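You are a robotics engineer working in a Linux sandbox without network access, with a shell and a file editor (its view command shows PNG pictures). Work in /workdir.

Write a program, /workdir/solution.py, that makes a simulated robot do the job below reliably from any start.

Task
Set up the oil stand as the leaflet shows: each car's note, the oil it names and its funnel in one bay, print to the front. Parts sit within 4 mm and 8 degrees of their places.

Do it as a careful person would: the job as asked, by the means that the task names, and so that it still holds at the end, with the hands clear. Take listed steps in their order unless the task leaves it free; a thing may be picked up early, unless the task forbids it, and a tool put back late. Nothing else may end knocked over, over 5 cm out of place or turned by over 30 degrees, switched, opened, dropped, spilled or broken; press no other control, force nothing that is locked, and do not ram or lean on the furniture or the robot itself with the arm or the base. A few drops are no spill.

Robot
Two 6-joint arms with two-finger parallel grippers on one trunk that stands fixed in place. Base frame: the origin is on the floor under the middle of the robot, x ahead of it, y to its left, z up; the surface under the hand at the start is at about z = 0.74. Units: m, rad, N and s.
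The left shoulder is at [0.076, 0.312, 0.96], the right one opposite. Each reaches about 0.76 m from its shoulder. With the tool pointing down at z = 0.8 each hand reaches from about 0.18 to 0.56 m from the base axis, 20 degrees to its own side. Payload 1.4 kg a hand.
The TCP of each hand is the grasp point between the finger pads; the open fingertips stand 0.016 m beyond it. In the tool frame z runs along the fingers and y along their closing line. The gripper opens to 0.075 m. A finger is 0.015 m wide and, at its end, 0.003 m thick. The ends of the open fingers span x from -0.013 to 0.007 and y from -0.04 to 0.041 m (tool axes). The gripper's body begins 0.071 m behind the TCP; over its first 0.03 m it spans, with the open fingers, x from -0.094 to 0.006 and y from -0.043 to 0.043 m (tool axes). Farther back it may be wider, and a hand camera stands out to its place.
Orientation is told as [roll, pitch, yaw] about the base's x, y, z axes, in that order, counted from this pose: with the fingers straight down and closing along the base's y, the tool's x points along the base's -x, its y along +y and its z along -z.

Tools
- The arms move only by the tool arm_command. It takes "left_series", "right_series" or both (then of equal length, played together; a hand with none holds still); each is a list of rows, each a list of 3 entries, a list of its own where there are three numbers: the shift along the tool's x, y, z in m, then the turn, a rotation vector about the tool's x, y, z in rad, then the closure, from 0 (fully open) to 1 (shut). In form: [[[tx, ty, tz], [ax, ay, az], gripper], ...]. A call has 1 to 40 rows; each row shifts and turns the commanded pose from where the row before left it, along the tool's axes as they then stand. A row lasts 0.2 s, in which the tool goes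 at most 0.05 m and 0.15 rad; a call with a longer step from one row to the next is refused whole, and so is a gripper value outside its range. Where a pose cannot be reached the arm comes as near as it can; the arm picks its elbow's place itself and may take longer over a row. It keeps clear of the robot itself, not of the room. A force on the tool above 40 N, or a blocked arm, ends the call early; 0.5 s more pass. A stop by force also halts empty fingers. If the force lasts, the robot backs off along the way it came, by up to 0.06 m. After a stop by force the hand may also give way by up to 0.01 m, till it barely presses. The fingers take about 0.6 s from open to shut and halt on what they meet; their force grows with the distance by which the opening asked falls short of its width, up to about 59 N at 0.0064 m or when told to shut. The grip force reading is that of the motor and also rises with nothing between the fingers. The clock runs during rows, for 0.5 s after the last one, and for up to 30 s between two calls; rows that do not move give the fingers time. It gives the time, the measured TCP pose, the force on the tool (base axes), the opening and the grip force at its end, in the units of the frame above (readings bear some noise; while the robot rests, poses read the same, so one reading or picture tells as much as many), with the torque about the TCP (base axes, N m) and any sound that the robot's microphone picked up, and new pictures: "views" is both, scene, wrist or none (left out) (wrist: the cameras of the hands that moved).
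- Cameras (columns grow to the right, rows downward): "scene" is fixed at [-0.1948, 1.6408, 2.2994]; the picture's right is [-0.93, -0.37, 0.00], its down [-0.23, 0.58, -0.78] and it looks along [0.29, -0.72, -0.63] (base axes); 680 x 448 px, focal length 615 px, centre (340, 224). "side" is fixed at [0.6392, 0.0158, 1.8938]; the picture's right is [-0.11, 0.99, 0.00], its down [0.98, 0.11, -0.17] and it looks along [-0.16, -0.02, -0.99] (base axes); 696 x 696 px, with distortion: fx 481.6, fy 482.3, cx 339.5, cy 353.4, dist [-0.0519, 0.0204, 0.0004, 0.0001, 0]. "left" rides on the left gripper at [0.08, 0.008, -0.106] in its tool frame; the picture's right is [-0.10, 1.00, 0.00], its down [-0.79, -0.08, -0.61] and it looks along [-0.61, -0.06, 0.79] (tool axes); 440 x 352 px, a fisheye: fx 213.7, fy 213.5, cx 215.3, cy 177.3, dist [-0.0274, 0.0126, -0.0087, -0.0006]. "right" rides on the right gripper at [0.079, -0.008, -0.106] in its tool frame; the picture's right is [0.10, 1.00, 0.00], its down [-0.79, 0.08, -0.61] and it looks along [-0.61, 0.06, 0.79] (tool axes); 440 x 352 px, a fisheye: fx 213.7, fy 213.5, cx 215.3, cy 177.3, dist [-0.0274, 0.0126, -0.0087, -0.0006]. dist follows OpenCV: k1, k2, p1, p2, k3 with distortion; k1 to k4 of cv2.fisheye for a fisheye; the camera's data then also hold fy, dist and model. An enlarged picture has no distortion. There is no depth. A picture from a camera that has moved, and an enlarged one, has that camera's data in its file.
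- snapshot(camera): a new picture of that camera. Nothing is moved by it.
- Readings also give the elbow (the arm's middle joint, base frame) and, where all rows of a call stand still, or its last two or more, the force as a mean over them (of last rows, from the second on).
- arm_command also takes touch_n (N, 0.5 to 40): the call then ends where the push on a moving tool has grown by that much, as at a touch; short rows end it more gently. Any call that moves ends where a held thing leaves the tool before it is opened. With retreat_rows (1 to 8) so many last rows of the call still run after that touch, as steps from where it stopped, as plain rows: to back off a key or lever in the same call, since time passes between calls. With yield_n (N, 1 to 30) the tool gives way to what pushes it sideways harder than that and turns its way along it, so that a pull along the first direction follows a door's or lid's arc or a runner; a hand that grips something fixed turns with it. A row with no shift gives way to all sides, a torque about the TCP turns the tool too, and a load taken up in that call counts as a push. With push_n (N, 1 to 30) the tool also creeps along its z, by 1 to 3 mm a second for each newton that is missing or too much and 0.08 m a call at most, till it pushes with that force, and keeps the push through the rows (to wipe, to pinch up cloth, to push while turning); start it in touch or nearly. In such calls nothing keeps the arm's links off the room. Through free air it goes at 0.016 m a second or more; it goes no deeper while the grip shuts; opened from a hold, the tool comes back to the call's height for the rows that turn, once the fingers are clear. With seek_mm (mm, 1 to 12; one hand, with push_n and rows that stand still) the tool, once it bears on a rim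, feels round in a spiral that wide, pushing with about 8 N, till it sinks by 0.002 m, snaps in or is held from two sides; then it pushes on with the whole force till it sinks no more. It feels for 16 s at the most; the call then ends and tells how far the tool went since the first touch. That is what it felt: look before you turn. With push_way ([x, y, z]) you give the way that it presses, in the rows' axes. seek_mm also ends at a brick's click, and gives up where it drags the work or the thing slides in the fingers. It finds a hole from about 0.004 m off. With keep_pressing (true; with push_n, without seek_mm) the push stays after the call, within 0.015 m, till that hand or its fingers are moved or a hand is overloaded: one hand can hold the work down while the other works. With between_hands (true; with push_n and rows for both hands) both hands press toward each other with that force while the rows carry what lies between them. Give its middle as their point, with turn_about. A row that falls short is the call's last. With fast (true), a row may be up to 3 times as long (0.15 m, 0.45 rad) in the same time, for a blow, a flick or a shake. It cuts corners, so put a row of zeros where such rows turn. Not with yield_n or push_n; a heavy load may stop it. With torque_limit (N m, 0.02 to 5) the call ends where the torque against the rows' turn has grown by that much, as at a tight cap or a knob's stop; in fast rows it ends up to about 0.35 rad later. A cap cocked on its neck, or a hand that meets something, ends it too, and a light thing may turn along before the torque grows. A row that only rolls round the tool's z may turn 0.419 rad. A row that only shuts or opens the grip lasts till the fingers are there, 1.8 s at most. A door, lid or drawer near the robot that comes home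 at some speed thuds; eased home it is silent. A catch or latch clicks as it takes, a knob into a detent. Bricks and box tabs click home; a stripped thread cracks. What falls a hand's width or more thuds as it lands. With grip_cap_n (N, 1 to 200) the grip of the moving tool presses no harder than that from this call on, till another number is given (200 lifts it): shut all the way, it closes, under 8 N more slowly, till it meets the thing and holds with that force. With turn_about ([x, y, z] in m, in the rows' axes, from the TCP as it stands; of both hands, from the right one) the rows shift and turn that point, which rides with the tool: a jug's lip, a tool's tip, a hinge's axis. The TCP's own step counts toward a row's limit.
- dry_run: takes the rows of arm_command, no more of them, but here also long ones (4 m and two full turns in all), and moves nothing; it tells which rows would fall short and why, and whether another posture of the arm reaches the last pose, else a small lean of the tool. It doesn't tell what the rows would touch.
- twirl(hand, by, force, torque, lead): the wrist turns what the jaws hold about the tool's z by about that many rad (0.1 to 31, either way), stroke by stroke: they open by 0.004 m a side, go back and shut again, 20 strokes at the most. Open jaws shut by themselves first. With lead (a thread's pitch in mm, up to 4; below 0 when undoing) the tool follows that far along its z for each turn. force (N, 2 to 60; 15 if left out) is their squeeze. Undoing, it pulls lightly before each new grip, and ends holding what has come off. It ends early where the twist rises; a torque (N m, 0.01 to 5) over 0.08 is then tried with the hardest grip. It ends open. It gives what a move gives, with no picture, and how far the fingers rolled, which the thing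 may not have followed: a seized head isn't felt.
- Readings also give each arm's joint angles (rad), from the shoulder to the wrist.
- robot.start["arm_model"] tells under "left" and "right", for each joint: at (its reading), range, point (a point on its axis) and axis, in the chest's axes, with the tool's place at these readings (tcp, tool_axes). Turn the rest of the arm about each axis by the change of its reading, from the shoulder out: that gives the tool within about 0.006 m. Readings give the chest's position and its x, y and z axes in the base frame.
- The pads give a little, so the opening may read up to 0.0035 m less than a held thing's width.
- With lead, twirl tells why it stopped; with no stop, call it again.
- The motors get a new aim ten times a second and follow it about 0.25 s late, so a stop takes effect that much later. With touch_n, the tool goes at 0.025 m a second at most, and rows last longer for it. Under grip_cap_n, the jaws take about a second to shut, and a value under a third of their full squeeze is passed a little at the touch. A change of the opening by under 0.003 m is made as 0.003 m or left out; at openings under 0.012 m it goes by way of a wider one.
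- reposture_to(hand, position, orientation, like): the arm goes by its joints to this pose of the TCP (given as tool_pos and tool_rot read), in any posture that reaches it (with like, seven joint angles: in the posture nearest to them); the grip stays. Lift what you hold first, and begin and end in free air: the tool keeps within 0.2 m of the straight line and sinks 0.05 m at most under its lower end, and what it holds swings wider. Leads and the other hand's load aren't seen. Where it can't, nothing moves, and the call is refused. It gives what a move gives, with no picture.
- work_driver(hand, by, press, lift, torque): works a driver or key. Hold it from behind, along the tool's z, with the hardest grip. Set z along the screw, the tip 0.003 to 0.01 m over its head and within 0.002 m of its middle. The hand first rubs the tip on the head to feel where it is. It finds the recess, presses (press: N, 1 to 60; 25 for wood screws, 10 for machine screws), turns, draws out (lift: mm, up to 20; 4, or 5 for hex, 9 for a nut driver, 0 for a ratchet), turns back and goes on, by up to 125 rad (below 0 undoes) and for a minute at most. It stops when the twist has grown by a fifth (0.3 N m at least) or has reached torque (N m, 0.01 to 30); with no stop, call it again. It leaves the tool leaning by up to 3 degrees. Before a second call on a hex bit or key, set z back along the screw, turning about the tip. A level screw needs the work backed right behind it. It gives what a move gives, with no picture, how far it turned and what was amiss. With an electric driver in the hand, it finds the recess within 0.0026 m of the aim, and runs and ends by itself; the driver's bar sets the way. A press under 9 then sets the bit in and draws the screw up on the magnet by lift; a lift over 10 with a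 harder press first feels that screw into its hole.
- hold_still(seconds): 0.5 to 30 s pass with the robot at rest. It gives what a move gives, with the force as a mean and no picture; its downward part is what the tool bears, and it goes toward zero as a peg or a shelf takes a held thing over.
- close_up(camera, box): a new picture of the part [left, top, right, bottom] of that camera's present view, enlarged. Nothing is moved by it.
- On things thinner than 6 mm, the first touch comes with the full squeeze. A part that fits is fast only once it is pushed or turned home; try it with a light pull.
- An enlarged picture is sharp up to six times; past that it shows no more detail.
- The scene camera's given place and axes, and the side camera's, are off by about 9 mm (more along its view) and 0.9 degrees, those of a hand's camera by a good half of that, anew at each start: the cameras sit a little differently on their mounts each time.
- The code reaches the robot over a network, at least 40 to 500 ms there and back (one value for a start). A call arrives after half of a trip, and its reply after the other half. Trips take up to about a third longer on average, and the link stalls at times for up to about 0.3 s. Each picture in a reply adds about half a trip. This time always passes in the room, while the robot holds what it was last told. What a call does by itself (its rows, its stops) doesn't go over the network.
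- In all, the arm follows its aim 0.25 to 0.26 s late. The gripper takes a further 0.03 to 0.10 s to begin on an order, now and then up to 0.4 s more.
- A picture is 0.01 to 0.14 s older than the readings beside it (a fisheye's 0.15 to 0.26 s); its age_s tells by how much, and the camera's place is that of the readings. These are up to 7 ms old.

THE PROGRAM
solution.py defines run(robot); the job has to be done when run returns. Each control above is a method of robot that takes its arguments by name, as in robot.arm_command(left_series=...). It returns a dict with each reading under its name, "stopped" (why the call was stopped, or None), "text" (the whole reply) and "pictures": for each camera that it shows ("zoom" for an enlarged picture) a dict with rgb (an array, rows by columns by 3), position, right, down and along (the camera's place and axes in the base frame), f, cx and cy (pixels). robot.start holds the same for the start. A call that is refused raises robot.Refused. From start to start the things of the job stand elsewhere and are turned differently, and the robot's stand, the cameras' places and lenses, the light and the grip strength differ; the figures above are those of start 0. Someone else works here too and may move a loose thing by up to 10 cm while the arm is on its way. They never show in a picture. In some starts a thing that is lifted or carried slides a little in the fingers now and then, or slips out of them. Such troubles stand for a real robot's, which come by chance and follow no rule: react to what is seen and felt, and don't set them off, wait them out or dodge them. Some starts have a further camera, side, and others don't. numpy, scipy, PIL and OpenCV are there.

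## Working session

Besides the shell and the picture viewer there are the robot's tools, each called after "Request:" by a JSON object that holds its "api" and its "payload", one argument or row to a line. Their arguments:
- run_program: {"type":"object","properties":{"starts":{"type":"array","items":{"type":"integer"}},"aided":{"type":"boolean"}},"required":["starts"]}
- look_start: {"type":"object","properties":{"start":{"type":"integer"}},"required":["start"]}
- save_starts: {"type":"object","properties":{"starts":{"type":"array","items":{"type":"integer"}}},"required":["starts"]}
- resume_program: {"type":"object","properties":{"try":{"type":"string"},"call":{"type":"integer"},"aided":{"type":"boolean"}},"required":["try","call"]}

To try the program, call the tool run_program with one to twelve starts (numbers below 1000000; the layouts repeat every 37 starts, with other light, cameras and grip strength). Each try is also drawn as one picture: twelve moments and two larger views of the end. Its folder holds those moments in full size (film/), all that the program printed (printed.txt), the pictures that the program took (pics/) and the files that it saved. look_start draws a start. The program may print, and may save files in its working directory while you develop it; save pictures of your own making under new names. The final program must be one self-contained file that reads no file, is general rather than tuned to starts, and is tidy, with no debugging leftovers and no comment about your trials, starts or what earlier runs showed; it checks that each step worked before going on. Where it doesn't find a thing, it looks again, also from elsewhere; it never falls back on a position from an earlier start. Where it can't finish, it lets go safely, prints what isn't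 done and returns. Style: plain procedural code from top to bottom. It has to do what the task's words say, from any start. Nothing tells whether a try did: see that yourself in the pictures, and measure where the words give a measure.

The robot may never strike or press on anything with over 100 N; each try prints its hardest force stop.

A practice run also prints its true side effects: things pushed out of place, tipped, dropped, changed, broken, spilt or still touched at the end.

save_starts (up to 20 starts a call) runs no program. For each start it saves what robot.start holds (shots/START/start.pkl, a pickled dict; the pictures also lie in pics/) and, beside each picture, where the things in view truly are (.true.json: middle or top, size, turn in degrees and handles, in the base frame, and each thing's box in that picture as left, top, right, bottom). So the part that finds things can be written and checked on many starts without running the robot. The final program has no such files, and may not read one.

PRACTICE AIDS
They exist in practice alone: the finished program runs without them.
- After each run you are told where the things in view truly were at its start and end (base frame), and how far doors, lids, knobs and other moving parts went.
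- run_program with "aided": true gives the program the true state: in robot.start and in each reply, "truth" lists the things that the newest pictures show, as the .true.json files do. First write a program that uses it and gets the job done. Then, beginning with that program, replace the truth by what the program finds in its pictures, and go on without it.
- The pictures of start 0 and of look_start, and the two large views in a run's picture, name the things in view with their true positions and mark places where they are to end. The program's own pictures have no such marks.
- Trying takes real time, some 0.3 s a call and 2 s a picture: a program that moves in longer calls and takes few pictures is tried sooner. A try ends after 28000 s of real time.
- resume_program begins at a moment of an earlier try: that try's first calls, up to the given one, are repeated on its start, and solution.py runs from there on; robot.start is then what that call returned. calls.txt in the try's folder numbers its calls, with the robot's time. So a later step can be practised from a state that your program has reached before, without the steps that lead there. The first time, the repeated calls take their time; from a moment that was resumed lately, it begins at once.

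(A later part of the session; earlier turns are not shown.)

```bash
cd /workdir && cat p_grasp.py
```

```text
# ---------------------------------------------------------------- choosing grasps


def grasps(points, yaws, leans, pad, cost=0.0):
    """Tool poses, closing level, that put a point of the pads on one of the given points; and a cost for each."""
    points = vec(*points) * MM
    index, yaw, lean = dots(range(len(points)), np.radians(yaws), np.radians(leans)).T
    at = points[index.astype(int)]
    poses = shift(at) @ turn(Z, yaw) @ turn(Y, -lean) @ pose(DOWN) @ shift(-vec(*pad) * MM)
    return poses, cost + 0.4 * lean ** 2 + 400 * at[:, 1] ** 2


def side_grasps(walls, offsets, tip_height, leans):
    """Grasps that close along a thing's x, with the lowest corner of the fingertips at a height."""
    poses, costs = grasps([(x, y, tip_height) for x in walls for y in offsets], (-90, 90), leans, (1.2, 0, 16))
    return shift(0.0062 * np.abs(poses[:, 2, :1]) * Z) @ poses, costs


def edge_grasps(yaw):
    """Grasps of a note by two opposite edges, with the fingertips on the bench if it lies there on either face."""
    poses, costs = side_grasps((0,), (-12, 0, 12), 0, range(-30, 46, 5))
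    return np.concatenate([inv(turn(Z, yaw) @ rest) @ poses for rest in RESTS["note"]]), np.tile(costs, 2) + 0.5


def hooks():
    """Poses of the shut fingers in the rail's middle hole, and a cost for each."""
    tilt, yaw = np.radians(dots(range(0, 41, 10), range(0, 360, 15)).T)
    return shift(0.004 * Z) @ turn(Y, tilt) @ turn(Z, yaw) @ pose(DOWN) @ shift(-FINGER_TIP * Z), 2 * tilt ** 2


def leanings(hinge, *degrees):
    """Ways to let a thing go leaning toward the robot, about an edge at x = hinge; and a cost for each."""
    return shift(hinge * MM * X) @ turn(Y, -np.radians(degrees)) @ shift(-hinge * MM * X), 0.25 * np.arange(len(degrees)) ** 2


def handling(options, width, wide, release, force, settings=None, tipping=np.zeros((3, 3)), probes=(), by_tips=False):
    """A way to hold a thing: its width in the fingers, their opening on the way to it and on letting go, their
    force, and the poses in which it may be let go in its place (none: it is not lifted).
    It is tipped about a corner by some degrees and enters some way inward. A thing that would swing in the
    fingers is not rubbed into its place but tried at some probes beside. The very tips may have to hold it."""
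    return SimpleNamespace(grasps=options[0], costs=options[1], width=width * MM, wide=wide * MM, release=release * MM,
                           force=force, settings=settings, probes=vec(*probes) * MM, by_tips=by_tips,
                           tipping=vec(*tipping) * vec(MM, np.pi / 180, MM)[:, None])


ROLLS = np.radians(np.arange(-150, 181, 30))
SEAT_DEPTH = {"tray": 0.006, "rail": 0.017, "funnel": 0.088, "bottle": 0.018, "note": 0.0105}
INTO_HOLE = (turn(Z, ROLLS), 0.6 * np.abs(ROLLS)), np.zeros((3, 3)), (9 * X, 9 * Y, -9 * X, -9 * Y)
SLOT_TIPPING, SLOT_PROBES = ((0, 34, 0), (-9, 0, 0), (0, -4, 3)), (1.3 * X, -1.3 * X, 2.6 * X, -2.6 * X)
RIM_GRASPS = grasps([(0, 0, 140.5)], [*range(45, 136, 5), *range(225, 316, 5)], range(-75, 91, 5), (-2, 0, 4))
CARRYING = {
    "tray": handling(side_grasps((-23.5, 23.5), range(-40, 41, 10), 9, range(-30, 46, 5)), 2.5, 16, 6, 40,
                     leanings(-24.5, 0, 3, 6), ((-24.5, 102.5, 0), (-2.5, -6, 0), (4.5, -5.5, -2.5))),
    "rail": handling(side_grasps((0,), range(-60, 61, 10), 2.5, range(-30, 51, 5)), 40, 54, 50, 50, leanings(-7, 0, 4, 8, 12)),
    "funnel": handling(RIM_GRASPS, 56, 73, 66, 15, *INTO_HOLE),
    "bottle": handling(grasps([(0, 0, 137)], range(0, 360, 10), range(-16, 81, 8), (-0.5, 0, 7)), 30, 52, 42, 45, leanings(0, 0)),
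    "note": handling(side_grasps((0,), (0, -10, 10), 36, range(-30, 51, 5)), 2, 18, 8, 30, leanings(0, 6.5), SLOT_TIPPING),
}
# Further ways to hold a thing that has fallen: a funnel by its tab or its spout, a bottle by its body, a note by its edges.
ACROSS, NOT_INTO_PLACE = (-120, -90, -60, 60, 90, 120), (turn(Z, [0]), vec(np.inf))
SALVAGING = {
    "funnel": [handling(grasps([(0, -5, 140.5)], [*range(-25, 26, 10), *range(155, 206, 10)], range(-80, 91, 10), (-2, 0, 4), 0.7),
                        66, 75, 75, 15, *INTO_HOLE),
               handling(grasps([(0, 0, 74)], range(0, 360, 20), ACROSS, (0, 0, 8)), 18, 36, 30, 20, NOT_INTO_PLACE)],
    "bottle": [handling(grasps([(0, 0, 137)], range(0, 360, 15), (-90, -75, -60, -45, 90), (-0.5, 0, 7)), 30, 52, 42, 45, leanings(0, 0)),
               *(handling(grasps(dots([0], [0], (45, 65, 85)), yaws, ACROSS, (0, 0, 7)), width, wide, width + 12, 30, NOT_INTO_PLACE)
                 for yaws, width, wide in (((0, 180), 58, 75), ((90, 270), 42, 62)))],
    "note": [handling(edge_grasps(yaw), width, wide, wide, 14, leanings(0, 0, -4), SLOT_TIPPING, SLOT_PROBES, True)
             for yaw, width, wide in ((np.pi / 2, 68, 75), (0, 48, 62))],
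}
TWISTING, DRAGGING = handling(RIM_GRASPS, 56, 73, 66, 10), handling(hooks(), 0, 0, 0, 10)
STAND_OFF, LIFT, EXTRA_MOVE, HANDY = 0.045, 0.022, 3.0, vec(-0.17, 0, 0)


def sunk(thing, T):
    """How deep a thing at T may sit in the stand or in the rack."""
    return SEAT_DEPTH[thing.kind] * (lowest(thing, T) > 0.002 and abs(T[2, 2]) > 0.7)


def clear_height(thing, hold, T):
    """How far a thing is lifted from T."""
    return LIFT + sunk(thing, T) if hold.settings else 0.0


def reach_costs(arm, hold, T, height):
    """Postures at each grasp, backed off from it and lifted, and their cost by the joints' ranges."""
    tools, balls = T[..., None, :, :] @ hold.grasps, hand_balls(hold.width)
    balls = balls[ConvexHull(balls[:, :3]).vertices]
    ok = (tools[..., 2, :3] @ balls[:, :3].T - balls[:, 3]).min(-1) + tools[..., 2, 3] > -0.002
    q, slack, tools = np.zeros((3, *ok.shape, 6)), np.zeros((3, *ok.shape)), tools[ok]
    q[:, ok], slack[:, ok] = joints_for(arm, np.array([tools, tools @ shift(-STAND_OFF * Z), shift(height * Z) @ tools]))
    slack = slack.min(0)
    return q, np.where(slack > 0.035, 2.5 * np.exp(-np.maximum(slack, 0) / 0.12), np.inf)


def grasp_costs(job, thing, hold, T, taking=True):
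    """The cost of every grasp for taking or leaving a thing at T, for one hand after the other.

    It is infinite where there is no room, and high where the thing does not show on the way to it."""
    height, bodies, result = clear_height(thing, hold, T), scenery(job, thing), []
    loose, tight = hand_balls(hold.wide if taking else hold.release), hand_balls(hold.width)
    skin = apply(T, thing.form["skin"][::len(thing.form["skin"]) // 13])
    tips = loose[:, 2] > -0.025
    lifted = max(gaps(bodies, skin_balls(thing, shift(height * Z) @ T)).min(), 0.001) if height else FAR
    for arm in job.arms.values():
        q, costs = reach_costs(arm, hold, T, height)
        ok, least = np.flatnonzero(np.isfinite(costs)), np.full(len(costs), lifted)
        for way, own, give, others in ((1, loose[~tips], 0, [(T, thing.form["solids"])]), (2, tight[~tips], 0, []), (1, loose[tips], 0.002, [])):
            for t in (0, 1, 0.5):
                gap = room(arm, q[0, ok] * (1 - t) + q[way, ok] * t, bodies + others, own).min(1)
                least[ok] = np.minimum(least[ok], 4 * (gap + give) if give else gap)
                ok = ok[least[ok] > 0]
        if taking and len(ok):
            eyes = (tool_at(arm, q[1, ok]) @ arm.mount)[:, :3, 3]
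            costs[ok] += 5 * hidden_from(eyes, skin, bodies_of(job, thing)).mean(1) ** 3
        result.append(costs + np.where(least > 0, 2.5 * np.exp(-np.maximum(least, 0) / 0.005), np.inf))
    return np.concatenate(result)


def own_costs(job, thing, hold):
    """The cost of every grasp in itself, for one hand after the other. Grasps like those that went wrong cost more."""
    costs = {hand: hold.costs.copy() for hand in job.arms}
    for move in thing.setbacks:
        far, angle = apart(move.grasp, hold.grasps)
        costs[move.arm.hand] += np.exp(-(far / 0.02) ** 2 - (angle / 0.3) ** 2)
    return np.concatenate(list(costs.values()))


def new_move(job, thing, ways, k, target, cost):
    hold, arm, grasp = [(hold, arm, grasp) for hold in ways for arm in job.arms.values() for grasp in hold.grasps][k]
    return SimpleNamespace(thing=thing, hold=hold, arm=arm, grasp=grasp, origin=thing.T, target=target, cost=cost, unseen=False)


def setting_costs(job, thing, hold):
    """For every grasp, the cost of setting a thing into its place, and the pose in which it is let go."""
    poses = thing.goal @ hold.settings[0]
    costs = np.array([grasp_costs(job, thing, hold, T, False) for T in poses]) + hold.settings[1][:, None]
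    return costs.min(0), poses[costs.argmin(0)]


def are_free(job, thing, poses, margin):
    """Which of these poses on the bench have room for the thing."""
    skin = skin_balls(thing, poses)[:, ::3]
    return on_bench(skin, 0.75 * margin).all(1) & (gaps(scenery(job, thing)[1:], skin).min(1) > margin)


def free_stops(job, thing):
    """Poses in which a thing can be set down for a while, the handiest first.

    They are its free slots if it is a note, and spots on the bench, where it rests as usual or as it now does."""
    stops = np.zeros((0, 4, 4))
    if thing.kind == "note":
        notes = [(t.T, t.form["solids"]) for t in job.things.values() if t.kind == "note" and t is not thing]
        stops = np.array([T @ U for T in seats_for(job, thing) for U in ABOUT_FACE if gaps(notes, skin_balls(thing, T)).min() > 0.005])
    spots = bench_grid(0.045)
    spots = spots[(spots[:, 0] < 0.12) & (spots[:, 1] > -0.3)]
    spots = spots[np.argsort(np.linalg.norm(spots - HANDY, axis=1))]
    rests = thing.rests[np.unique([0, (thing.rests[:, 2, :3] @ thing.T[2, :3]).argmax()])]
    rests = shift(-middle_of(thing, rests) * (1, 1, 0)) @ rests
    poses = (shift(spots)[:, None, None] @ turn(Z, np.arange(0, 2 * np.pi, np.pi / 6))[:, None] @ rests).reshape(-1, 4, 4)
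    return np.concatenate([stops.reshape(-1, 4, 4), poses[are_free(job, thing, poses, 0.02)]])


def resting_place(job, arm, hold, origin):
    """Where the held thing can be put down as it now sits in the fingers: where it came from, or else near by."""
    thing, hand = arm.held, list(job.arms).index(arm.hand)
    as_held = SimpleNamespace(**{**vars(hold), "grasps": inv(thing.in_hand)[None]})
    poses = np.concatenate([[origin], free_stops(job, thing)])
    costs = reach_costs(arm, as_held, poses, LIFT)[1][:, 0] + 5 * apart(poses, origin)[0]
    return next((T for T in poses[np.argsort(costs)[:40]] if grasp_costs(job, thing, as_held, T, False)[hand] < 2), origin)


def cheapest_chain(here, via, there, own):
    """From the costs of all grasps here, at each stop, there and in themselves: the cost of the cheapest way
    by one to four stops, its first grasp, and its stops."""
    onward, choices = there + own, []
    for _ in range(4):
        from_stop = via + onward
        by_stop = own + via + EXTRA_MOVE + from_stop.min(1)[:, None]
        choices.append((by_stop.argmin(0), from_stop.argmin(1), onward < there + own))
        onward = np.minimum(there + own, by_stop.min(0))
    total = here + by_stop.min(0)
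    k, chain = total.argmin(), []
    for stop_for, grasp_at, goes_on in choices[::-1]:
        chain.append(stop_for[k])
        k = grasp_at[chain[-1]]
        if not goes_on[k]:
            break
    return total.min(), total.argmin(), chain


def plan_carry(job, thing, later=None, shunned=()):
    """The next move of a thing on its way to its place. Its cost is infinite where there is no way.

    If no grasp serves for the whole way, it goes by way of stops. With `later`, the job as it
    will stand at the thing's turn, it is only brought to a stop from which it can go on then.
    Stops near the shunned points cost more."""
    def costs_at(scene, T):
        return np.concatenate([grasp_costs(scene, thing, hold, T) for hold in ways])

    ways = [CARRYING[thing.kind], *(SALVAGING.get(thing.kind, []) if thing.fallen else [])]
    here, own = costs_at(job, thing.T), np.concatenate([own_costs(job, thing, hold) for hold in ways])
    there, settings = (np.concatenate(column) for column in zip(*[setting_costs(later or job, thing, hold) for hold in ways]))
    direct = here + own + there + (np.inf if later else 0)
    stops = free_stops(job, thing)[:700000 // len(own)] if direct.min() > EXTRA_MOVE + 1 else []
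    if len(stops):
        via = np.hstack([reach_costs(arm, hold, stops, LIFT)[1] for hold in ways for arm in job.arms.values()])
        via += 1.5 * np.linalg.norm(middle_of(thing, stops)[:, :2] - HANDY[:2], axis=1)[:, None]
        via += sum(2 * (np.linalg.norm((middle_of(thing, stops) - point)[:, :2], axis=1, keepdims=True) < 0.13) for point in shunned)
        unchecked = np.ones(len(stops), bool)
        for tries in range(80):
            cost, k, chain = cheapest_chain(here, via + 0.04 * tries * unchecked[:, None], there, own)
            if cost >= direct.min():
                break
            if not unchecked[chain].any():
                return new_move(job, thing, ways, k, stops[chain[0]], cost)
            for stop in np.intersect1d(chain, np.flatnonzero(unchecked)):
                for scene in filter(None, (job, later)):
                    via[stop] = np.maximum(via[stop], costs_at(scene, stops[stop]))
            unchecked[chain] = False
    k = direct.argmin()
    return new_move(job, thing, ways, k, settings[k], direct[k])


def plan_slide(job, thing, hold, path, rest):
    """The move that slides a thing along a path of poses as far as pays, given the cost of the rest from each."""
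    costs = np.maximum.accumulate([grasp_costs(job, thing, hold, T) for T in path])
    costs = (costs + own_costs(job, thing, hold) + np.array(rest)[:, None])[1:]
    i, k = np.unravel_index(costs.argmin(), costs.shape)
    return new_move(job, thing, [hold], k, path[i + 1], costs[i, k])


def plan_twist(job, funnel):
    """The move that turns a funnel in its hole, as far toward its proper turn as one grasp allows."""
    angle = rotvec(inv(funnel.goal) @ funnel.T)[2]
    angles = np.linspace(angle, 0, 2 + int(abs(angle) / 0.25))
    path = np.concatenate([[funnel.T], funnel.goal @ turn(Z, angles[1:])])
    return plan_slide(job, funnel, TWISTING, path, 3 * np.sqrt(np.abs(angles)))


def plan_drag(job, rail):
    """The move that draws the rail over the bench, away from the robot, to where it can be gripped."""
    hold, moves = CARRYING["rail"], []
    onward = own_costs(job, rail, hold) + setting_costs(job, rail, hold)[0]
    for way in (X, unit(X + Y), unit(X - Y)):
        path = shift(np.arange(0, 0.1, 0.012)[:, None] * way) @ rail.T
        free = np.minimum.accumulate(np.r_[True, are_free(job, rail, path[1:], 0.004)])
        rest = [(grasp_costs(job, rail, hold, T) + onward).min() if ok else np.inf for T, ok in zip(path, free)]
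        moves.append(plan_slide(job, rail, DRAGGING, path, rest))
    return min(moves, key=lambda move: move.cost)


def foresee(job, count):
    """The job as it will stand when so many parts are set."""
    things = [SimpleNamespace(**{**vars(t), "T": t.goal}) if i < count else t for i, t in enumerate(job.things.values())]
    return SimpleNamespace(**{**vars(job), "things": {t.name: t for t in things}})


def plan_clearing(job, part):
    """The move that takes a bottle aside which would be in this part's way or hard to get at after it, or None."""
    def taking(scene, thing):
        return grasp_costs(scene, thing, CARRYING[thing.kind], thing.T)

    def effort(left_out):
        scene = SimpleNamespace(**{**vars(job), "things": {n: t for n, t in job.things.items() if n not in left_out}})
        here, there = taking(scene, part), setting_costs(scene, part, CARRYING[part.kind])[0]
        return min((here + there).min(), here.min() + there.min() + EXTRA_MOVE * (1 if part.kind in UPRIGHT else 3), 20)

    names = list(job.things)
    now = names.index(part.name)
    bottles = [t for t in list(job.things.values())[now + 1:] if t.kind == "bottle" and t.goal is not None]
    aside = []
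    for bottle in bottles:
        before, after, last = (taking(foresee(job, count), bottle).min() for count in (now, now + 1, names.index(bottle.name)))
        if last > 1.2 and after > before + 0.3:
            aside.append(bottle)
    if bottles and effort([]) > effort([t.name for t in bottles]) + 0.9:
        aside += sorted(bottles, key=lambda bottle: -effort([t.name for t in bottles if t is not bottle]))[:1]
    moves = (plan_carry(job, bottle, foresee(job, names.index(bottle.name)), [middle_of(part, part.T)]) for bottle in aside)
    return next((move for move in moves if np.isfinite(move.cost) and apart(move.origin, move.target)[0] > 0.04), None)


def hangs(thing):
    """Whether a thing is a funnel that hangs in its own hole, however it is turned."""
    return thing.kind == "funnel" and np.linalg.norm(apply(inv(thing.goal) @ thing.T, 0.087 * Z[None]) - 0.087 * Z) < 0.007


def next_move(job, part):
    if hangs(part):
        return plan_twist(job, part)
    move = plan_clearing(job, part) or plan_carry(job, part)
    if move.thing.kind == "rail" and move.cost > EXTRA_MOVE and not in_stand(part, part.T):
        drag = plan_drag(job, part)
        return drag if drag.cost + 0.5 < move.cost else move
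    return move
```

```bash
cd /workdir && cat p_job.py d_base.py d_a.py d_drop.py d_r.py t_dev.py; cat pr res drop
```

```text
# ---------------------------------------------------------------- picking and placing


def grip(job, arm, width, **options):
    arm.closure = float(np.clip(1 - width / OPENING, 0, 1))
    send(job, arm, [arm.aim], **options)


def holds(arm, hold):
    return arm.closure == 1 and (hold.width == 0 or max(hold.width - 0.006, 0.0003) < arm.width < hold.width + 0.004)


def take_hold(job, move):
    """Go to a thing, see that it is still there, and shut the fingers on it."""
    thing, arm, hold = move.thing, move.arm, move.hold
    park(job, other_arm(job, arm))
    grip(job, arm, hold.wide)
    travel(job, arm, joints_for(arm, thing.T @ move.grasp @ shift(-STAND_OFF * Z))[0])
    pics = [look(job, arm)]
    found = measure(job, thing, pics, thing.T)
    T, clear = facing(job, thing, pics, found.T)
    if thing.kind not in ("tray", "rail") and clear > CLEAR and apart(T, found.T)[1] > 0.1:
        found = measure(job, thing, pics, T)
    note("pre-grasp", thing, found)
    far, angle = apart(found.T @ move.grasp, thing.T @ move.grasp)
    found_again = any(last.unseen and has_stayed(thing, last.origin) for last in thing.setbacks[-1:])
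    if found.match > SURE / 2 and far < 0.008 and angle < 0.2:
        thing.T = move.origin = found.T
    elif found.match > SURE or not found_again:
        move.unseen = True
        raise Setback(f"the {thing.name} is not where it was")
    tool = thing.T @ move.grasp
    near = tool @ shift(-0.02 * Z)
    settle(job, arm, near, tool[:3, 2], near[None, :3, 3], 0.0015)
    glide(job, arm, shift(-0.003 * hold.by_tips * Z) @ tool, touching=hold.by_tips)
    grip(job, arm, 0, grip_cap_n=hold.force)
    note("gripped", thing, None, arm, tool)
    if not holds(arm, hold):
        raise Setback(f"the fingers missed the {thing.name}")
    arm.held, thing.in_hand = thing, shift((inv(tool_at(arm, arm.q)) @ tool)[:3, 3] * (1, 0, 1)) @ inv(move.grasp)


def watch(job, arm):
    """A picture of the held thing from the other hand, in a list, if that can get a view of it."""
    thing, other = arm.held, other_arm(job, arm)
    points, toward = apply(thing.T, thing.form["skin"][::3]), -1.5 * X * (thing.kind == "note")
    pics = look_at(job, other, points, [], thing, toward) if is_parked(other) else [look(job, other)]
    return [blot(pic, [apply(arm.pic.tool, hull) for hull in hand_hulls(arm.width)], 5) for pic in pics]


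def check_hold(arm, hold):
    if not holds(arm, hold):
        raise Setback(f"the {arm.held.name} has slipped from the fingers")


def look_in_hand(job, arm, hold):
    """See how the held thing sits in the fingers.

    The other hand looks too where the thing has slid, and at an upright note, whose slant the holding hand cannot see."""
    thing, pics = arm.held, [look(job, arm)]
    check_hold(arm, hold)
    found = first_good(thing, fits_in_hand(job, thing, pics, arm.pic.tool, hold))
    note("in hand", thing, found, arm)
    slid = np.linalg.norm(apply(found.T - thing.T, thing.form["skin"]), axis=1).max() > 0.007
    if slid or found.match < SURE / 1.5 or thing.kind == "note" and thing.T[2, 2] > 0.7 or not is_parked(other_arm(job, arm)):
        pics += watch(job, arm)
        found = first_good(thing, fits_in_hand(job, thing, pics, arm.pic.tool, hold))
        note("watched", thing, found, arm)
    if found.match > SURE / 1.5 and (len(pics) == 2 or hold is not CARRYING["note"]):
        thing.T, thing.in_hand = found.T, inv(arm.pic.tool) @ found.T


def lower(job, arm, hold, tool, rim):
    """Let the held thing down past a rim, which is so high over its goal, and tell whether it went.

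    If it meets the rim, it is rubbed about there, or lifted and tried beside."""
    depth = min(0.3 * rim, 0.006)
    over, on, under = (shift((rim + k * depth) * Z) @ tool for k in (1, -1, -2.3))
    zigzag = vec((0.7, 0, 0), (-1, 0, 0), (1, 0.7, 0), (-1, 0.7, 0), (1, -0.7, 0), (-1, -0.7, 0), (0, 0, 0))
    probing = [(0.2, [over, *(shift(probe) @ [over, under])]) for probe in hold.probes]
    rubbing = [(0.15, [on, *(shift(k * depth * zigzag) @ on), under]) for k in (1.1, 1.6)]
    for pace, stops in [(0.2, [under]), *(probing or rubbing)]:
        glide(job, arm, *stops, pace=pace, touching=True)
        note("down %d" % len(stops), arm.held, None, arm, tool)
        if (tool_at(arm, arm.q) - tool)[2, 3] < rim - depth:
            return True
    return False


def hold_over(job, arm, hold, T):
    """Bring the held thing to rest at a pose, by what the camera sees."""
    thing, skin = arm.held, arm.held.form["skin"]
    for _ in range(2):
        look_in_hand(job, arm, hold)
        settle(job, arm, T @ inv(thing.in_hand), -Z, apply(T, skin[skin[:, 2] < 0.001]), 0.001)
        note("hover", thing, None, arm, T @ inv(thing.in_hand))
    if apart(thing.T, T)[0] > 0.012:
        raise Setback(f"the {arm.hand} arm does not get the {thing.name} over its place")


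def is_down(thing, target, rim):
    miss = middle_of(thing, thing.T) - middle_of(thing, target)
    tight = rim > 0 and thing.kind != "funnel"
    return miss[2] < max(0.45 * rim, 0.005) and np.hypot(*miss[:2]) < 0.012 and not (tight and np.hypot(*(thing.T - target)[:2, 3]) > 0.006)


def place(job, arm, hold, target):
    """Set the held thing down, and see that it is down.

    Into a tight place it goes with one corner first, which is then drawn to the walls."""
    thing, rim, side = arm.held, sunk(arm.held, target), SIDE[arm.hand] * np.sign(target[0, 0])
    corner, tilt, inward = hold.tipping * (rim > 0) * vec((1, side, 1), (side, 1, 1), (1, side, 1))
    tipped, inward = target @ shift(corner) @ spin(tilt) @ shift(-corner), target[:3, :3].round() @ inward
    entry, pressed = shift(inward * (1, 1, 0)) @ tipped, shift(inward * (-1.2, -1.2, 1))
    way = [shift(inward) @ tipped, pressed @ tipped, pressed @ target] if inward.any() else []
    above = shift(clear_height(thing, hold, target) * Z) @ target
    park(job, other_arm(job, arm))
    travel(job, arm, nearest_joints(arm, above @ inv(thing.in_hand)))
    for _ in range(3):
        hold_over(job, arm, hold, shift((rim + 0.008) * Z) @ entry)
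        hand = inv(thing.in_hand)
        if rim < 0.008 or lower(job, arm, hold, entry @ hand, rim):
            glide(job, arm, *([*way, shift(-0.002 * Z) @ target] @ hand), pace=0.22, touching=True)
            note("bottom", thing, None, arm, target @ hand)
            look_in_hand(job, arm, hold)
            if is_down(thing, target, rim):
                return
        glide(job, arm, shift(clear_height(thing, hold, target) * Z) @ tool_at(arm, arm.q))
    raise Setback(f"the {thing.name} does not go into its place")


def let_go(job, arm, hold, target):
    """Leave the weight to the support, open the fingers and draw them back."""
    tool = tool_at(arm, arm.q)
    if arm.held:
        arm.held.T, arm.held = tool @ arm.held.in_hand if in_stand(arm.held, target) else target, None
    glide(job, arm, tool, touching=True)
    grip(job, arm, max(hold.release, arm.width + hold.release - hold.width) if arm.closure == 1 else arm.width)
    glide(job, arm, tool @ shift(-STAND_OFF * Z))


def carry_out(job, move):
    thing, arm, hold = move.thing, move.arm, move.hold
    take_hold(job, move)
    if hold is DRAGGING:
        glide(job, arm, move.target @ move.grasp, touching=True)
    elif hold is TWISTING:
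        glide(job, arm, shift(0.005 * Z) @ move.target @ inv(thing.in_hand))
        look_in_hand(job, arm, hold)
        for height in (0.005, -0.002):
            glide(job, arm, shift(height * Z) @ move.target @ inv(thing.in_hand), touching=height < 0)
        note("bottom", thing, None, arm, move.target @ inv(thing.in_hand))
    else:
        glide(job, arm, shift(clear_height(thing, hold, thing.T) * Z) @ thing.T @ inv(thing.in_hand))
        check_hold(arm, hold)
        place(job, arm, hold, move.target)
    let_go(job, arm, hold, move.target)
    find(job, thing, [look(job, a) for a in job.arms.values() if not is_parked(a)])


def put_back(job, move):
    """Put down what is still held, where it came from if that can be, and get the hand free."""
    thing, arm, hold, target = move.thing, move.arm, move.hold, move.origin
    send(job, arm, [arm.aim])
    if arm.held and holds(arm, hold) and hold.settings:
        try:
            glide(job, arm, shift(LIFT * Z) @ tool_at(arm, arm.q))
            target = resting_place(job, arm, hold, move.origin)
            place(job, arm, hold, target)
        except Setback as setback:
            print(setback)
    if arm.held and not holds(arm, hold):
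        arm.held, thing.fallen = None, True
    if arm.closure == 1:
        let_go(job, arm, hold, target)


def recover(job, move):
    put_back(job, move)
    find(job, move.thing, [look(job, move.arm)])


def is_set(part):
    """Whether a part is down in its seat, which then leaves it no more play than is allowed, and faces the right way."""
    if part.T is None:
        return False
    move = middle_of(part, part.T) - middle_of(part, part.goal)
    angles = np.degrees(rotvec(part.T @ inv(part.goal)))
    height, limits = {"tray": (0.0018, (5, 5, 6)), "funnel": (0.005, (9, 9, 3.5)), "note": (0.004, (7, 18, 15))}.get(part.kind, (0.004, (8, 8, 15)))
    return np.linalg.norm(move[:2]) < 0.006 and move[2] < height and (np.abs(angles) < limits).all()


def set_part(job, part):
    """Make one move after the other until a part is seen in its place."""
    for _ in range(16):
        if is_set(part):
            part.T = part.goal if part.kind in UPRIGHT else part.T
            return
        job.move = move = next_move(job, part)
        show(move)
        if not np.isfinite(move.cost):
            break
        try:
            carry_out(job, move)
        except Setback as setback:
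            print(setback)
            move.thing.setbacks.append(move)
            insist(recover, job, move)
    raise Setback(f"the {part.name} could not be set")


def all_still_set(job, parts):
    """Look over the stand with both hands, and find in these pictures the parts that a touch could have moved."""
    loose = [part for part in parts if part.kind not in ("tray", "rail")]
    points, pics = np.vstack([apply(part.T, part.form["marks"][::6, :3]) for part in loose]), []
    for arm in job.arms.values():
        pics += look_at(job, arm, points, pics, toward=unit(2 * Z - X))
    for part in loose:
        find(job, part, pics)
    return all(is_set(part) for part in parts)


def new_job(robot):
    return SimpleNamespace(robot=robot, arms={hand: new_arm(robot.start, hand) for hand in SIDE}, things=new_things(),
                           searching=True, trunk=shift(-AHEAD), move=None)


def set_all(job, parts):
    """Set the parts in their order, and see at the end that they all still are."""
    for part in parts:
        set_part(job, part)
    if not all_still_set(job, parts):
        raise Setback("a part has left its place")


def withdraw(job, arm):
    """Put down what the hand still holds, and take it clear of the bench."""
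    if arm.held:
        put_back(job, job.move)
    if arm.sightings:
        park(job, arm)


def run(robot):
    job = new_job(robot)
    parts = [thing for thing in job.things.values() if thing.goal is not None]
    try:
        find_all(job)
        insist(set_all, job, parts)
    except Setback as setback:
        print(setback)
    for arm in job.arms.values():
        try:
            insist(withdraw, job, arm)
        except Setback as setback:
            print(f"Not done: the {arm.hand} hand is not clear: {setback}")
    missing = [part.name for part in parts if not is_set(part)]
    print("Not done: " + ", ".join(missing) if missing else "The oil stand is set up.")

import pickle,time,sys,traceback,copy
np.set_printoptions(precision=1,suppress=True,linewidth=190)
DBG=SimpleNamespace(calls=0,truth={},S=None,job=None,log=[],clock=0,reply=None,busy=None)
def _sb(s,m): Exception.__init__(s,m); s.args=('SETBACK call %d '%DBG.calls+m,)
Setback.__init__=_sb
def mmdeg(T):
    d=unstep(T); return np.concatenate([d[...,:3]*1e3,np.degrees(d[...,3:])],-1)
class Spy:
    def __init__(s,r): s.r=r; s.start=r.start; s.Refused=r.Refused; s.take(r.start)
    def take(s,rep):
        for t in rep.get('truth',None) or []:
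            o=DBG.truth.get(t['name'])
            if o and DBG.S is not None and 'centre' in t and t['name'] not in (DBG.busy,'measuring glass'):
                d=np.linalg.norm(vec(*t['centre'])-o['centre']); a=abs((t.get('yaw',0)-o.get('yaw',0)+180)%360-180)
                if d>0.004 or a>3: print('MOVED',DBG.calls,t['name'],(vec(*o['centre'])-DBG.S)*1e3,o.get('yaw'),'at',o['at'],'->',(vec(*t['centre'])-DBG.S)*1e3,t.get('yaw'),t.get('tilt'))
            DBG.truth[t['name']]=dict(t,at=DBG.calls)
        if DBG.S is None and 'orange oil note' in DBG.truth:
            n=DBG.truth['orange oil note']['centre']; DBG.S=vec(n[0]+0.0255,n[1]-0.215,0.74)
        DBG.clock=rep.get('clock',DBG.clock); DBG.reply=rep
    def __getattr__(s,k):
        def f(**kw):
            rep=getattr(s.r,k)(**kw); DBG.calls+=1; s.take(rep)
            if rep.get('stopped'): print('   STOP call',DBG.calls,rep['stopped'])
            return rep
        return f
def true_name(thing):
    w=thing.name.split()
    return {'note':w[0]+' oil note','bottle':'small %s oil bottle'%w[0],'funnel':'small '+thing.name}.get(thing.kind,thing.name)
def true_of(thing):
    t=DBG.truth.get(true_name(thing))
    if t is None or DBG.S is None: return ''
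    return 'true %s yaw %.0f tilt %s%s'%((vec(*t['centre'])-DBG.S)*1e3,t['yaw'],t.get('tilt',0),'' if t['at']>=DBG.calls-1 else ' OLD')
def centre_of(thing,T):
    p=thing.form['skin']; return apply(T,((p.min(0)+p.max(0))/2)[None])[0]*1e3
def note(tag,thing,found=None,arm=None,tool=None):
    out='%3d %5.0f %-9s %-13s'%(DBG.calls,DBG.clock,tag,thing.name)
    if found is not None:
        out+=' m %.2f/%.2f/%d at %s r %s'%(found.match,found.met,found.count,centre_of(thing,found.T),mmdeg(found.T)[3:])
        if arm is not None: out+=' d %s stand %.2f'%(mmdeg(inv(arm.pic.tool)@found.T@inv(thing.in_hand)),arm.pic.met)
        out+=' '+true_of(thing)
    if tool is not None:
        T=tool_at(arm,arm.q); out+=' miss %s %s w %.1f F %s g %.0f'%((T-tool)[:3,3]*1e3,mmdeg(T@inv(tool))[3:],arm.width*1e3,vec(*DBG.reply[arm.hand+'_contact_force']),DBG.reply[arm.hand+'_grasp_force'])
    print(out)
    if tag=='gripped': DBG.busy=true_name(thing)
    if tag=='find': DBG.busy=None
    if found is not None:
        pic=max((a.pic for a in DBG.job.arms.values()),key=lambda p:p.n)
        DBG.log.append((tag,thing.name,found.T,thing.T,pic,{k:t.T for k,t in DBG.job.things.items()},true_of(thing)))
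_look=look
def look(job,arm):
    p=_look(job,arm); p.n=DBG.calls; return p
def save(job,name):
    pickle.dump({k:v for k,v in vars(job).items() if k!='robot'}|dict(calls=DBG.calls,S=DBG.S),open(name,'wb'))
def show(m):
    G=m.grasp; t=m.thing
    k='twist' if m.hold is TWISTING else 'drag' if m.hold is DRAGGING else 'stop' if not in_stand(t,m.target) else 'set'
    print('PLAN call %d %s %s w%.0f cost %.1f'%(DBG.calls,t.name,k,m.hold.width*1e3,m.cost),m.arm.hand,'yaw %.0f lean %.0f y %.0f'%(np.degrees(np.arctan2(-G[0,1],G[1,1])),np.degrees(np.arcsin(-G[2,0])),apply(G,vec(0,0,.016)[None])[0,1]*1e3),'to',mmdeg(m.target))
    DBG.states[DBG.calls]=pickle.dumps(slim(DBG.job))
DBG.states={}
def slim(job):
    d={k:v for k,v in vars(job).items() if k not in('robot','pics','move')}
    d['things']={k:SimpleNamespace(**{**vars(t),'form':None,'setbacks':[]}) for k,t in job.things.items()}
    return d|dict(calls=DBG.calls,S=DBG.S)
def restore(job,path,call):
    d=pickle.loads(pickle.load(open(path,'rb'))[call]); DBG.S=d.pop('S'); DBG.calls=d.pop('calls')
    for k,t in d['things'].items(): t.form=job.things[k].form; t.rests=job.things[k].rests; t.bay=job.things[k].bay; t.fallen=getattr(t,'fallen',False)
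    vars(job).update(d)
_send=send
DBG.moves=[]
def send(job,arm,poses,**o):
    q0=aimed_joints(arm)
    try: return _send(job,arm,poses,**o)
    finally: DBG.moves.append((DBG.calls,arm.hand,inverse(arm.hand,np.array(poses))[0],q0,arm.q,arm.held and arm.held.name,arm.sag))
def finish(job):
    pickle.dump(DBG.log,open('log.pkl','wb')); pickle.dump(DBG.moves,open('moves.pkl','wb')); pickle.dump(DBG.states,open('states.pkl','wb')); pickle.dump(getattr(job,'pics',None),open('survey_pics.pkl','wb'))

_glide=glide
def glide(job,arm,*stops,**o):
    _glide(job,arm,*stops,**o)
    if DBG.verbose: print('      glide',DBG.calls,(tool_at(arm,arm.q)-stops[-1])[:3,3]*1e3,np.degrees(arm.sag).round(2).tolist())
DBG.verbose=False
_run=run
_new_job=new_job
def new_job(robot):
    DBG.job=_new_job(robot); return DBG.job
def run(robot):
    try: _run(Spy(robot))
    except Exception: traceback.print_exc(file=sys.stdout)
    finish(DBG.job)
    print('CPU %.0f CLOCK %.0f CALLS %d'%(time.process_time(),DBG.clock,DBG.calls))

_send2=send
def send(job,arm,poses,**o):
    t=arm.held
    if t is None or not DROP.get(t.name) or len(poses)<3: return _send2(job,arm,poses,**o)
    k=DROP[t.name][0]
    if k>=len(poses):
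        DROP[t.name][0]-=len(poses); return _send2(job,arm,poses,**o)
    DROP[t.name].pop(0)
    if k>0: _send2(job,arm,poses[:k])
    arm.closure=float(np.clip(1-(arm.width+0.007)/OPENING,0,1))
    _send2(job,arm,list(poses[k:k+1])+[poses[k]]*2)
    arm.closure=1.0; _send2(job,arm,[arm.aim]*3)
    print('   STOP forced drop call',DBG.calls,t.name,'from',centre_of(t,t.T),'width %.1f'%(arm.width*1e3))
    raise Setback('the held thing left the tool')
def run(robot):
    if RESUME:
        job=DBG.job=SimpleNamespace(robot=Spy(robot),things=new_things())
        restore(job,'/workdir/runs/%s/states.pkl'%RESUME[0],RESUME[1])
    else:
        job=DBG.job=new_job(Spy(robot)); find_all(job)
    for t in job.things.values():
        if t.goal is None or t.kind not in KINDS: continue
        try: set_part(job,t); print('DONE',t.name,DBG.calls,'cpu %.0f'%time.process_time(),true_of(t))
        except Exception: traceback.print_exc(file=sys.stdout)
        finish(job)
    print('CPU %.0f CLOCK %.0f'%(time.process_time(),DBG.clock))
def run(robot):
    job=DBG.job=SimpleNamespace(robot=Spy(robot),things=new_things(),move=None)
    restore(job,'/workdir/runs/%s/states.pkl'%RESUME[0],RESUME[1])
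    try:
        insist(set_all,job,[t for t in job.things.values() if t.goal is not None])
        for a in job.arms.values(): withdraw(job,a)
    except Exception: traceback.print_exc(file=sys.stdout)
    finish(job)
    print('CPU %.0f CLOCK %.0f'%(time.process_time(),DBG.clock))
import pickle,glob,json,time,sys
from PIL import Image
np.set_printoptions(precision=2,suppress=True,linewidth=170)
def draw(pic,items=(),scale=2,others=(),mask=False,pts=(),gamma=1):
    im=cv2.resize(pic.rgb,None,fx=scale,fy=scale,interpolation=cv2.INTER_CUBIC)
    if gamma!=1: im=((im/255.)**gamma*255).astype('u1')
    if mask:
        m=cv2.resize(pic.free,im.shape[1::-1],interpolation=cv2.INTER_NEAREST); im[m==0,2]=np.maximum(im[m==0,2],110)
    def dots(uv,col,r=13):
        for u in uv: cv2.circle(im,tuple(np.round(((u+.5)*scale-.5)*16).astype(int).tolist()),r,col,-1,cv2.LINE_AA,4)
    for form,T,col in items: dots(seen_edges(pic,form,T,others)[1],col)
    for P,col in pts: dots(project(pic,P),col,20)
    return im
def label(im,t):
    cv2.putText(im,t,(3,14),0,0.45,(0,0,0),3);cv2.putText(im,t,(3,14),0,0.45,(255,255,0),1); return im
def sheet(ims,cols=2,out='v/a.png'):
    h=max(i.shape[0] for i in ims);w=max(i.shape[1] for i in ims); cols=min(cols,len(ims))
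    o=np.zeros((h*((len(ims)+cols-1)//cols),w*cols,3),'u1')
    for k,i in enumerate(ims): o[h*(k//cols):,w*(k%cols):][:i.shape[0],:i.shape[1]]=i
    Image.fromarray(o).save('/workdir/'+out)
def mmdeg(T):
    d=unstep(T); return np.concatenate([d[...,:3]*1e3,np.degrees(d[...,3:])],-1)
def true_things(tr,S=None):
    if S is None:
        n=tr['orange oil note']['centre']; S=vec(n[0]+0.0255,n[1]-0.215,0.74)
    out={}
    for name,t in tr.items():
        c=vec(*t['centre'])-S; w=name.split()
        if name=='drip tray': k='drip tray'
        elif name=='funnel rail': k='funnel rail'
        elif w[-1]=='note': k=w[0]+' note'
        elif name.endswith('oil bottle'): k=w[1]+' bottle'
        elif w[-1]=='funnel': k=w[1]+' funnel'
        else: continue
        if w[-1]=='funnel':
            sx=0.04*(1 if t['yaw']>90 else -1)*0; ax=unit(vec(0,-0.987,0.16)); T=shift([c[0],-0.163,0.0055])@turn(X,np.pi/2-0.16)@turn(Z,np.pi+(0.3 if t['yaw']>90 else -0.3))
        else: T=shift(c-t['size'][2]/2*Z)@turn(Z,np.radians(t['yaw']+90))
        out[k]=T
    out['note rack']=shift([-.0255,.215,0]); out['red bottle']=shift([.21,.262,0])
    return out,S
def box_pts(T,s,n=40):
    P=[]
    for ax in range(3):
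        for a in (-1,1):
            for b in (-1,1):
                q=np.zeros((n,3)); q[:,ax]=np.linspace(-1,1,n); q[:,(ax+1)%3]=a; q[:,(ax+2)%3]=b; P.append(s[:3]+q*s[3:6])
    return apply(T,np.vstack(P))
def surveys(): return [(d,pickle.load(open(d,'rb'))) for d in sorted(glob.glob('runs/01[12]_start*/survey.pkl'))]
def rect(p,T,us,vs,ax=(1,2),at=0):
    U,V=np.meshgrid(us,vs); P=np.full(U.shape+(3,),float(at)); P[...,ax[0]]=U; P[...,ax[1]]=V
    return cv2.remap(p.rgb,project(p,apply(T,P*MM)).astype('f4'),None,cv2.INTER_CUBIC)
def job_of(D):
    job=SimpleNamespace(arms=D['arms'],things=new_things(),surveyed=True); job.trunk=trunk_pose(job); return job
def ideal(s):
    import truthlib
    tt,S=true_things(truthlib.truth(s)); st=truthlib.start(s)
    job=SimpleNamespace(arms={h:new_arm(st,h) for h in SIDE},things=new_things(),surveyed=True,trunk=shift(-S))
    for a in job.arms.values(): a.model[:3]=AHEAD-S
    for k,T in tt.items(): job.things[k].T=T
    if len(tt)<13: print('missing',set(job.things)-set(tt))
    return job,S
def gdesc(thing,G):
    return 'yaw %.0f lean %.0f y %.0f'%(np.degrees(np.arctan2(-G[0,1],G[1,1])),np.degrees(np.arcsin(-G[2,0])),apply(G,vec(0,0,.016)[None])[0,1]*1e3)
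def why(job,t,T,opening,sel=None):
    K=HANDLING[t.kind]; names=['bench','rig','shelf','leaf','leaf0','leaf2','leaf20','stand','beam']+[o.name for o in job.things.values() if o.T is not None and o is not t]
    for arm in job.arms.values():
        tools=T@K.grasps; h=clear_height(t,T)
        q,sl=joints_for(arm,np.array([tools,tools@shift(-STAND_OFF*Z),shift(h*Z)@tools]))
        for k in range(len(tools)):
            if sel and not sel(K.grasps[k],k): continue
            if sl[:,k].min()<-.15: continue
            b=arm_balls(arm,q[:,k],hand_balls(opening)); g=np.array([gaps([B],b) for B in scenery(job,t)]); tip=np.r_[np.zeros(13,bool),hand_balls(opening)[:,2]>-.025]
            out=''
            for m in (tip,~tip):
                gg=np.where(m,g,1); i=np.unravel_index(gg.argmin(),gg.shape); out+=' | %.1f %s w%d %s'%(gg.min()*1e3,names[i[0]],i[1],i[2] if i[2]<13 else (hand_balls(opening)[i[2]-13]*1e3).round())
            print(arm.hand[0],gdesc(t,K.grasps[k]),'slack',sl[:,k],np.degrees(q[0,k]).round(),out)
def all_surveys():
    out=[]
    for d,D in surveys():
        job=job_of(D); job.pics=D['pics']
        for k,T in true_things(D['truth'])[0].items(): job.things[k].T=T
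        out.append((d,job))
    for d in sorted(glob.glob('runs/*/surveyed.pkl')): out.append((d,SimpleNamespace(**pickle.load(open(d,'rb')))))
    return out
def logs(p,c):
    r,g,b=np.moveaxis(np.log(c/p.bench+.05),-1,0); return np.stack([r-g,b-g,g],-1)
def scene(poses):
    job=SimpleNamespace(things=new_things(),trunk=shift(-AHEAD),searching=False)
    for k,T in poses.items(): job.things[k].T=T
    return job
def cen(t,T): p=apply(T,t.form['skin']); return ((p.min(0)+p.max(0))/2*1e3).round(1)
def load(d): return pickle.load(open(f'runs/{d}/log.pkl','rb'))
def state(d,call):
    D=pickle.loads(pickle.load(open(f'runs/{d}/states.pkl','rb'))[call]); job=SimpleNamespace(**D); f=new_things()
    for k,t in job.things.items(): t.form=f[k].form; t.rests=f[k].rests; t.bay=f[k].bay; t.fallen=getattr(t,'fallen',False)
    return job
def nearest(job,arm,q,own=None):
    own=own_balls(arm) if own is None else own
    names=['bench','rig','shelf','leaf','leaf0','leaf2','leaf20','stand','beam']+[o.name for o in job.things.values() if o.T is not None and not (arm.held and o.name==arm.held.name)]
    b=arm_balls(arm,q,own); g=np.array([gaps([B],b) for B in scenery(job,arm.held)]); i=np.unravel_index(g.argmin(),g.shape)
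    return '%.1f %s %s room %.1f'%(g.min()*1e3,names[i[0]],i[1] if i[1]<13 else (own[i[1]-13]*1e3).round(),1e3*room(arm,q,scenery(job,arm.held),own).min())
#!/bin/bash
# pr run [grep pattern]
grep -v "^ *File\|^    \|Traceback\|^\.$\|^$\|^====" /workdir/runs/$1/printed.txt | grep -E "${2:-.}" | grep -v measuring | sed 's/  */ /g; s/\[ /[/g; s/ \]/]/g; s/\. / /g' | cut -c1-200
#!/bin/bash
echo "RESUME=('$1',$2)" > /workdir/d_rr.py; /workdir/mk sol d_base.py d_rr.py ${3:-d_r.py}
#!/bin/bash
# drop RUN CALL KINDS DROPS
echo "RESUME=('$1',$2); KINDS='$3'; DROP=$4" > /workdir/d_rr.py; /workdir/mk sol d_base.py d_rr.py d_drop.py
```

```bash
cd /workdir && ls runs | tail -20; ./mk t19.py; cat t17.py t13.py; diff <(grep -A10 "^def note_shape" bak/p_shapes.py) <(grep -A10 "^def note_shape" p_shapes.py)
```

```text
020_start2
021_start17
022_start17
022_start2
023_start17
024_start17
025_start17
026_start3
026_start9
027_start1
027_start10
028_start10
029_start10
030_start41
030_start42
030_start48
031_start41
032_start41
033_start41
034_start50
030_start41 orange note like 0.16 0.33(9.8) 0.00(0.0) 0.00(7.4) 0.00(0.0) 0.10(9.6) 0.00(8.5) per pic [ 0.2  0.1 -0.2  0.7  0.6  0.3 -0.  -0.   0.3  0.1 -0.  -0.2]
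030_start41 blue note like 0.32 0.61(9.1) 0.00(0.0) 0.13(6.2) 0.00(0.0) 0.30(8.8) 0.06(7.7) per pic [ 0.4  0.5  0.5  0.4  0.5  0.3  0.2  0.   0.2  0.6 -0.  -0.2]
030_start41 green note like 0.55 0.80(9.9) 0.00(0.0) 0.23(6.4) 0.00(0.0) 0.32(10.0) 0.05(8.5) per pic [ 0.5  0.5  0.6  0.8  0.7  0.7  0.5  0.5  0.6  0.8 -0.   0. ]
030_start42 orange note like 0.13 0.32(10.8) 0.00(0.0) 0.00(7.0) 0.00(0.0) 0.11(10.6) 0.01(9.0) per pic [ 0.2  0.3  0.9  0.2  0.5 -0.1 -0.   0.1  0.1  0.  -0.3 -0. ]
030_start42 blue note like 0.31 0.57(10.2) 0.00(0.0) 0.06(7.0) 0.00(0.0) 0.23(9.8) 0.04(8.3) per pic [0.5 0.5 0.8 0.5 0.4 0.3 0.1 0.  0.3 0.  0.1 0.4]
030_start42 green note like 0.53 0.73(10.6) 0.00(0.0) 0.26(6.4) 0.00(0.0) 0.30(10.3) 0.04(9.2) per pic [0.5 0.6 1.  0.8 0.7 0.5 0.5 0.1 0.8 0.5 0.2 0.2]
030_start48 orange note like 0.16 0.36(8.6) 0.00(0.0) 0.00(5.6) 0.00(0.0) 0.13(8.7) 0.01(7.7) per pic [ 0.3  0.4  0.6 -0.2  0.3  0.3 -0.1  0.   0.   0.1  0.1  0. ]
030_start48 blue note like 0.34 0.59(9.5) 0.00(0.0) 0.03(4.8) 0.00(0.0) 0.22(9.2) 0.04(7.8) per pic [ 0.5  0.5  0.7  0.4  0.3  0.4  0.1  0.2 -0.   0.6  0.4  0. ]
030_start48 green note like 0.51 0.73(9.9) 0.00(0.0) 0.27(5.2) 0.00(0.0) 0.27(9.5) 0.04(8.3) per pic [ 0.5  0.6  1.   0.5  0.8  0.8  0.4 -0.2  0.2  0.6  0.8  0. ]
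027_start1 orange note like 0.24 0.48(8.8) 0.00(0.0) 0.00(8.8) 0.00(0.0) 0.22(8.5) 0.00(7.3) per pic [ 0.1  0.4  0.1  0.7  0.5 -0.1  0.   0.  -0.1  0.   0.1  0.2]
027_start1 blue note like 0.34 0.61(7.3) 0.00(0.0) 0.10(7.8) 0.00(0.0) 0.29(7.5) 0.03(6.7) per pic [ 0.4  0.4  0.4  0.4  0.4  0.4  0.2  0.  -0.1  0.   0.1  0. ]
027_start1 green note like 0.55 0.81(8.8) 0.00(0.0) 0.34(8.4) 0.00(0.0) 0.37(8.8) 0.11(8.0) per pic [0.5 0.5 0.6 0.8 0.1 0.5 0.5 0.5 0.5 0.  0.  0.6]
027_start10 orange note like 0.13 0.27(9.4) 0.00(0.0) 0.00(6.2) 0.00(0.0) 0.05(9.7) 0.00(7.8) per pic [ 0.1 -0.2  0.6  0.5 -0.   0.3  0.2  0.2  0.1  0.1 -0.2  0.1]
027_start10 blue note like 0.31 0.53(9.5) 0.00(0.0) 0.02(8.2) 0.00(0.0) 0.17(9.2) 0.03(7.7) per pic [ 0.5  0.2  0.6  0.4  0.2  0.4  0.2  0.   0.5  0.  -0.1  0.1]
027_start10 green note like 0.56 0.82(11.0) 0.00(0.0) 0.23(5.6) 0.00(0.0) 0.32(10.7) 0.06(8.3) per pic [0.4 0.6 0.7 0.8 0.5 0.9 0.4 0.5 0.8 0.8 0.4 0.7]
026_start3 orange note like 0.01 0.24(11.5) 0.00(0.0) 0.00(9.2) 0.00(0.0) 0.15(10.5) 0.02(9.2) per pic [-0.   0.3 -0.1 -0.1  0.2  0.1 -0.1 -0.2 -0.2  0.4 -0.  -0.1]
026_start3 blue note like 0.28 0.50(11.1) 0.00(0.0) 0.12(8.6) 0.00(0.1) 0.21(11.1) 0.04(9.2) per pic [ 0.4  0.4  0.4  0.5  0.4  0.3  0.  -0.  -0.1  0.5  0.1  0.5]
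026_start3 green note like 0.51 0.81(9.5) 0.00(0.0) 0.16(8.4) 0.00(0.0) 0.37(9.0) 0.05(8.3) per pic [ 0.5  0.5  0.8  0.7  0.3  0.5  0.4  0.1 -0.1  0.7  0.4  0.5]
026_start9 orange note like 0.09 0.28(10.5) 0.00(0.0) 0.00(5.4) 0.00(0.0) 0.11(10.5) 0.01(8.8) per pic [ 0.4  0.4  0.8 -0.1  0.  -0.2 -0.  -0.1  0.1  0.1  0.3 -0.1]
026_start9 blue note like 0.34 0.54(9.5) 0.00(0.0) 0.23(4.2) 0.00(0.0) 0.21(9.6) 0.06(8.0) per pic [ 0.2  0.5  0.6  0.5  0.1  0.8  0.2 -0.   0.3  0.2  0.6 -0.1]
026_start9 green note like 0.48 0.81(11.1) 0.00(0.0) 0.01(6.2) 0.00(0.0) 0.34(10.9) 0.07(9.2) per pic [0.5 0.5 0.8 0.4 0.2 0.6 0.5 0.6 0.5 0.6 0.8 0.5]
def desc(t,f): return 'm %.2f met %.2f n %d at %s tilt %.0f yaw %.0f'%(f.match,f.met,f.count,cen(t,f.T),np.degrees(np.arccos(f.T[2,2])),(np.degrees(np.arctan2(f.T[1,1],f.T[0,1])))%360-180)
for d,nm,a,b in (('028_start10','orange note',466,481),('029_start10','blue note',436,702),('030_start48','drip tray',43,76),('027_start10','blue note',476,478),('027_start1','blue note',504,507)):
    E=[e for e in load(d) if e[0]=='find' and e[1]==nm and a<=e[4].n<=b]
    job=scene(E[0][5]); t=job.things[nm]; t.fallen=True; print(d,nm,E[0][6],'last',cen(t,t.T))
    pics=list({e[4].n:e[4] for e in E}.values())
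    for n in (2,3,4,6):
        if n>len(pics): break
        t0=time.time(); f=best_fit(job,t,pics[:n],True); f.T,c=facing(job,t,pics[:n],f.T)
        print('  ',n,desc(t,f),'clear %.2f'%c,'%.0fs'%(time.time()-t0))
# re-measure logged entries; usage: kind runs...
import re
def parse(tr):
    m=re.match(r'true \[(.*)\] yaw (\S+) tilt (\S+)$',tr)
    return None if not m else (np.array(m[1].split(),float),float(m[2]),float(m[3]))
kind=sys.argv[1]; rows=[]
for d in sys.argv[2:]:
    for tag,name,T,T0,pic,poses,tr in load(d):
        t=parse(tr)
        if not name.endswith(kind) or t is None or T0 is None or (tag=='find' and pic.n<40): continue
        job=scene(poses); th=job.things[name]
        th.T=T0; f=first_good(th,fits_in_hand(job,th,[pic],pic.tool,CARRYING[th.kind])) if tag=='in hand' else measure(job,th,[pic],T0)
        e=lambda T: np.r_[cen(th,T)-t[0],(np.degrees(np.arctan2(T[1,0],T[0,0]))-90-t[1]+180)%360-180]
        rows.append(np.r_[e(T0),e(T),e(f.T),f.match,f.met])
        if np.abs(e(f.T)).max()>3 or f.match<SURE: print(d,pic.n,tag,name,'prior',e(T0).round(1),'old',e(T).round(1),'new',e(f.T).round(1),'%.2f %.2f'%(f.match,f.met))
R=np.array(rows); print(len(R),'rms',np.sqrt((R**2).mean(0)),'\nmedian',np.median(np.abs(R),0))
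```

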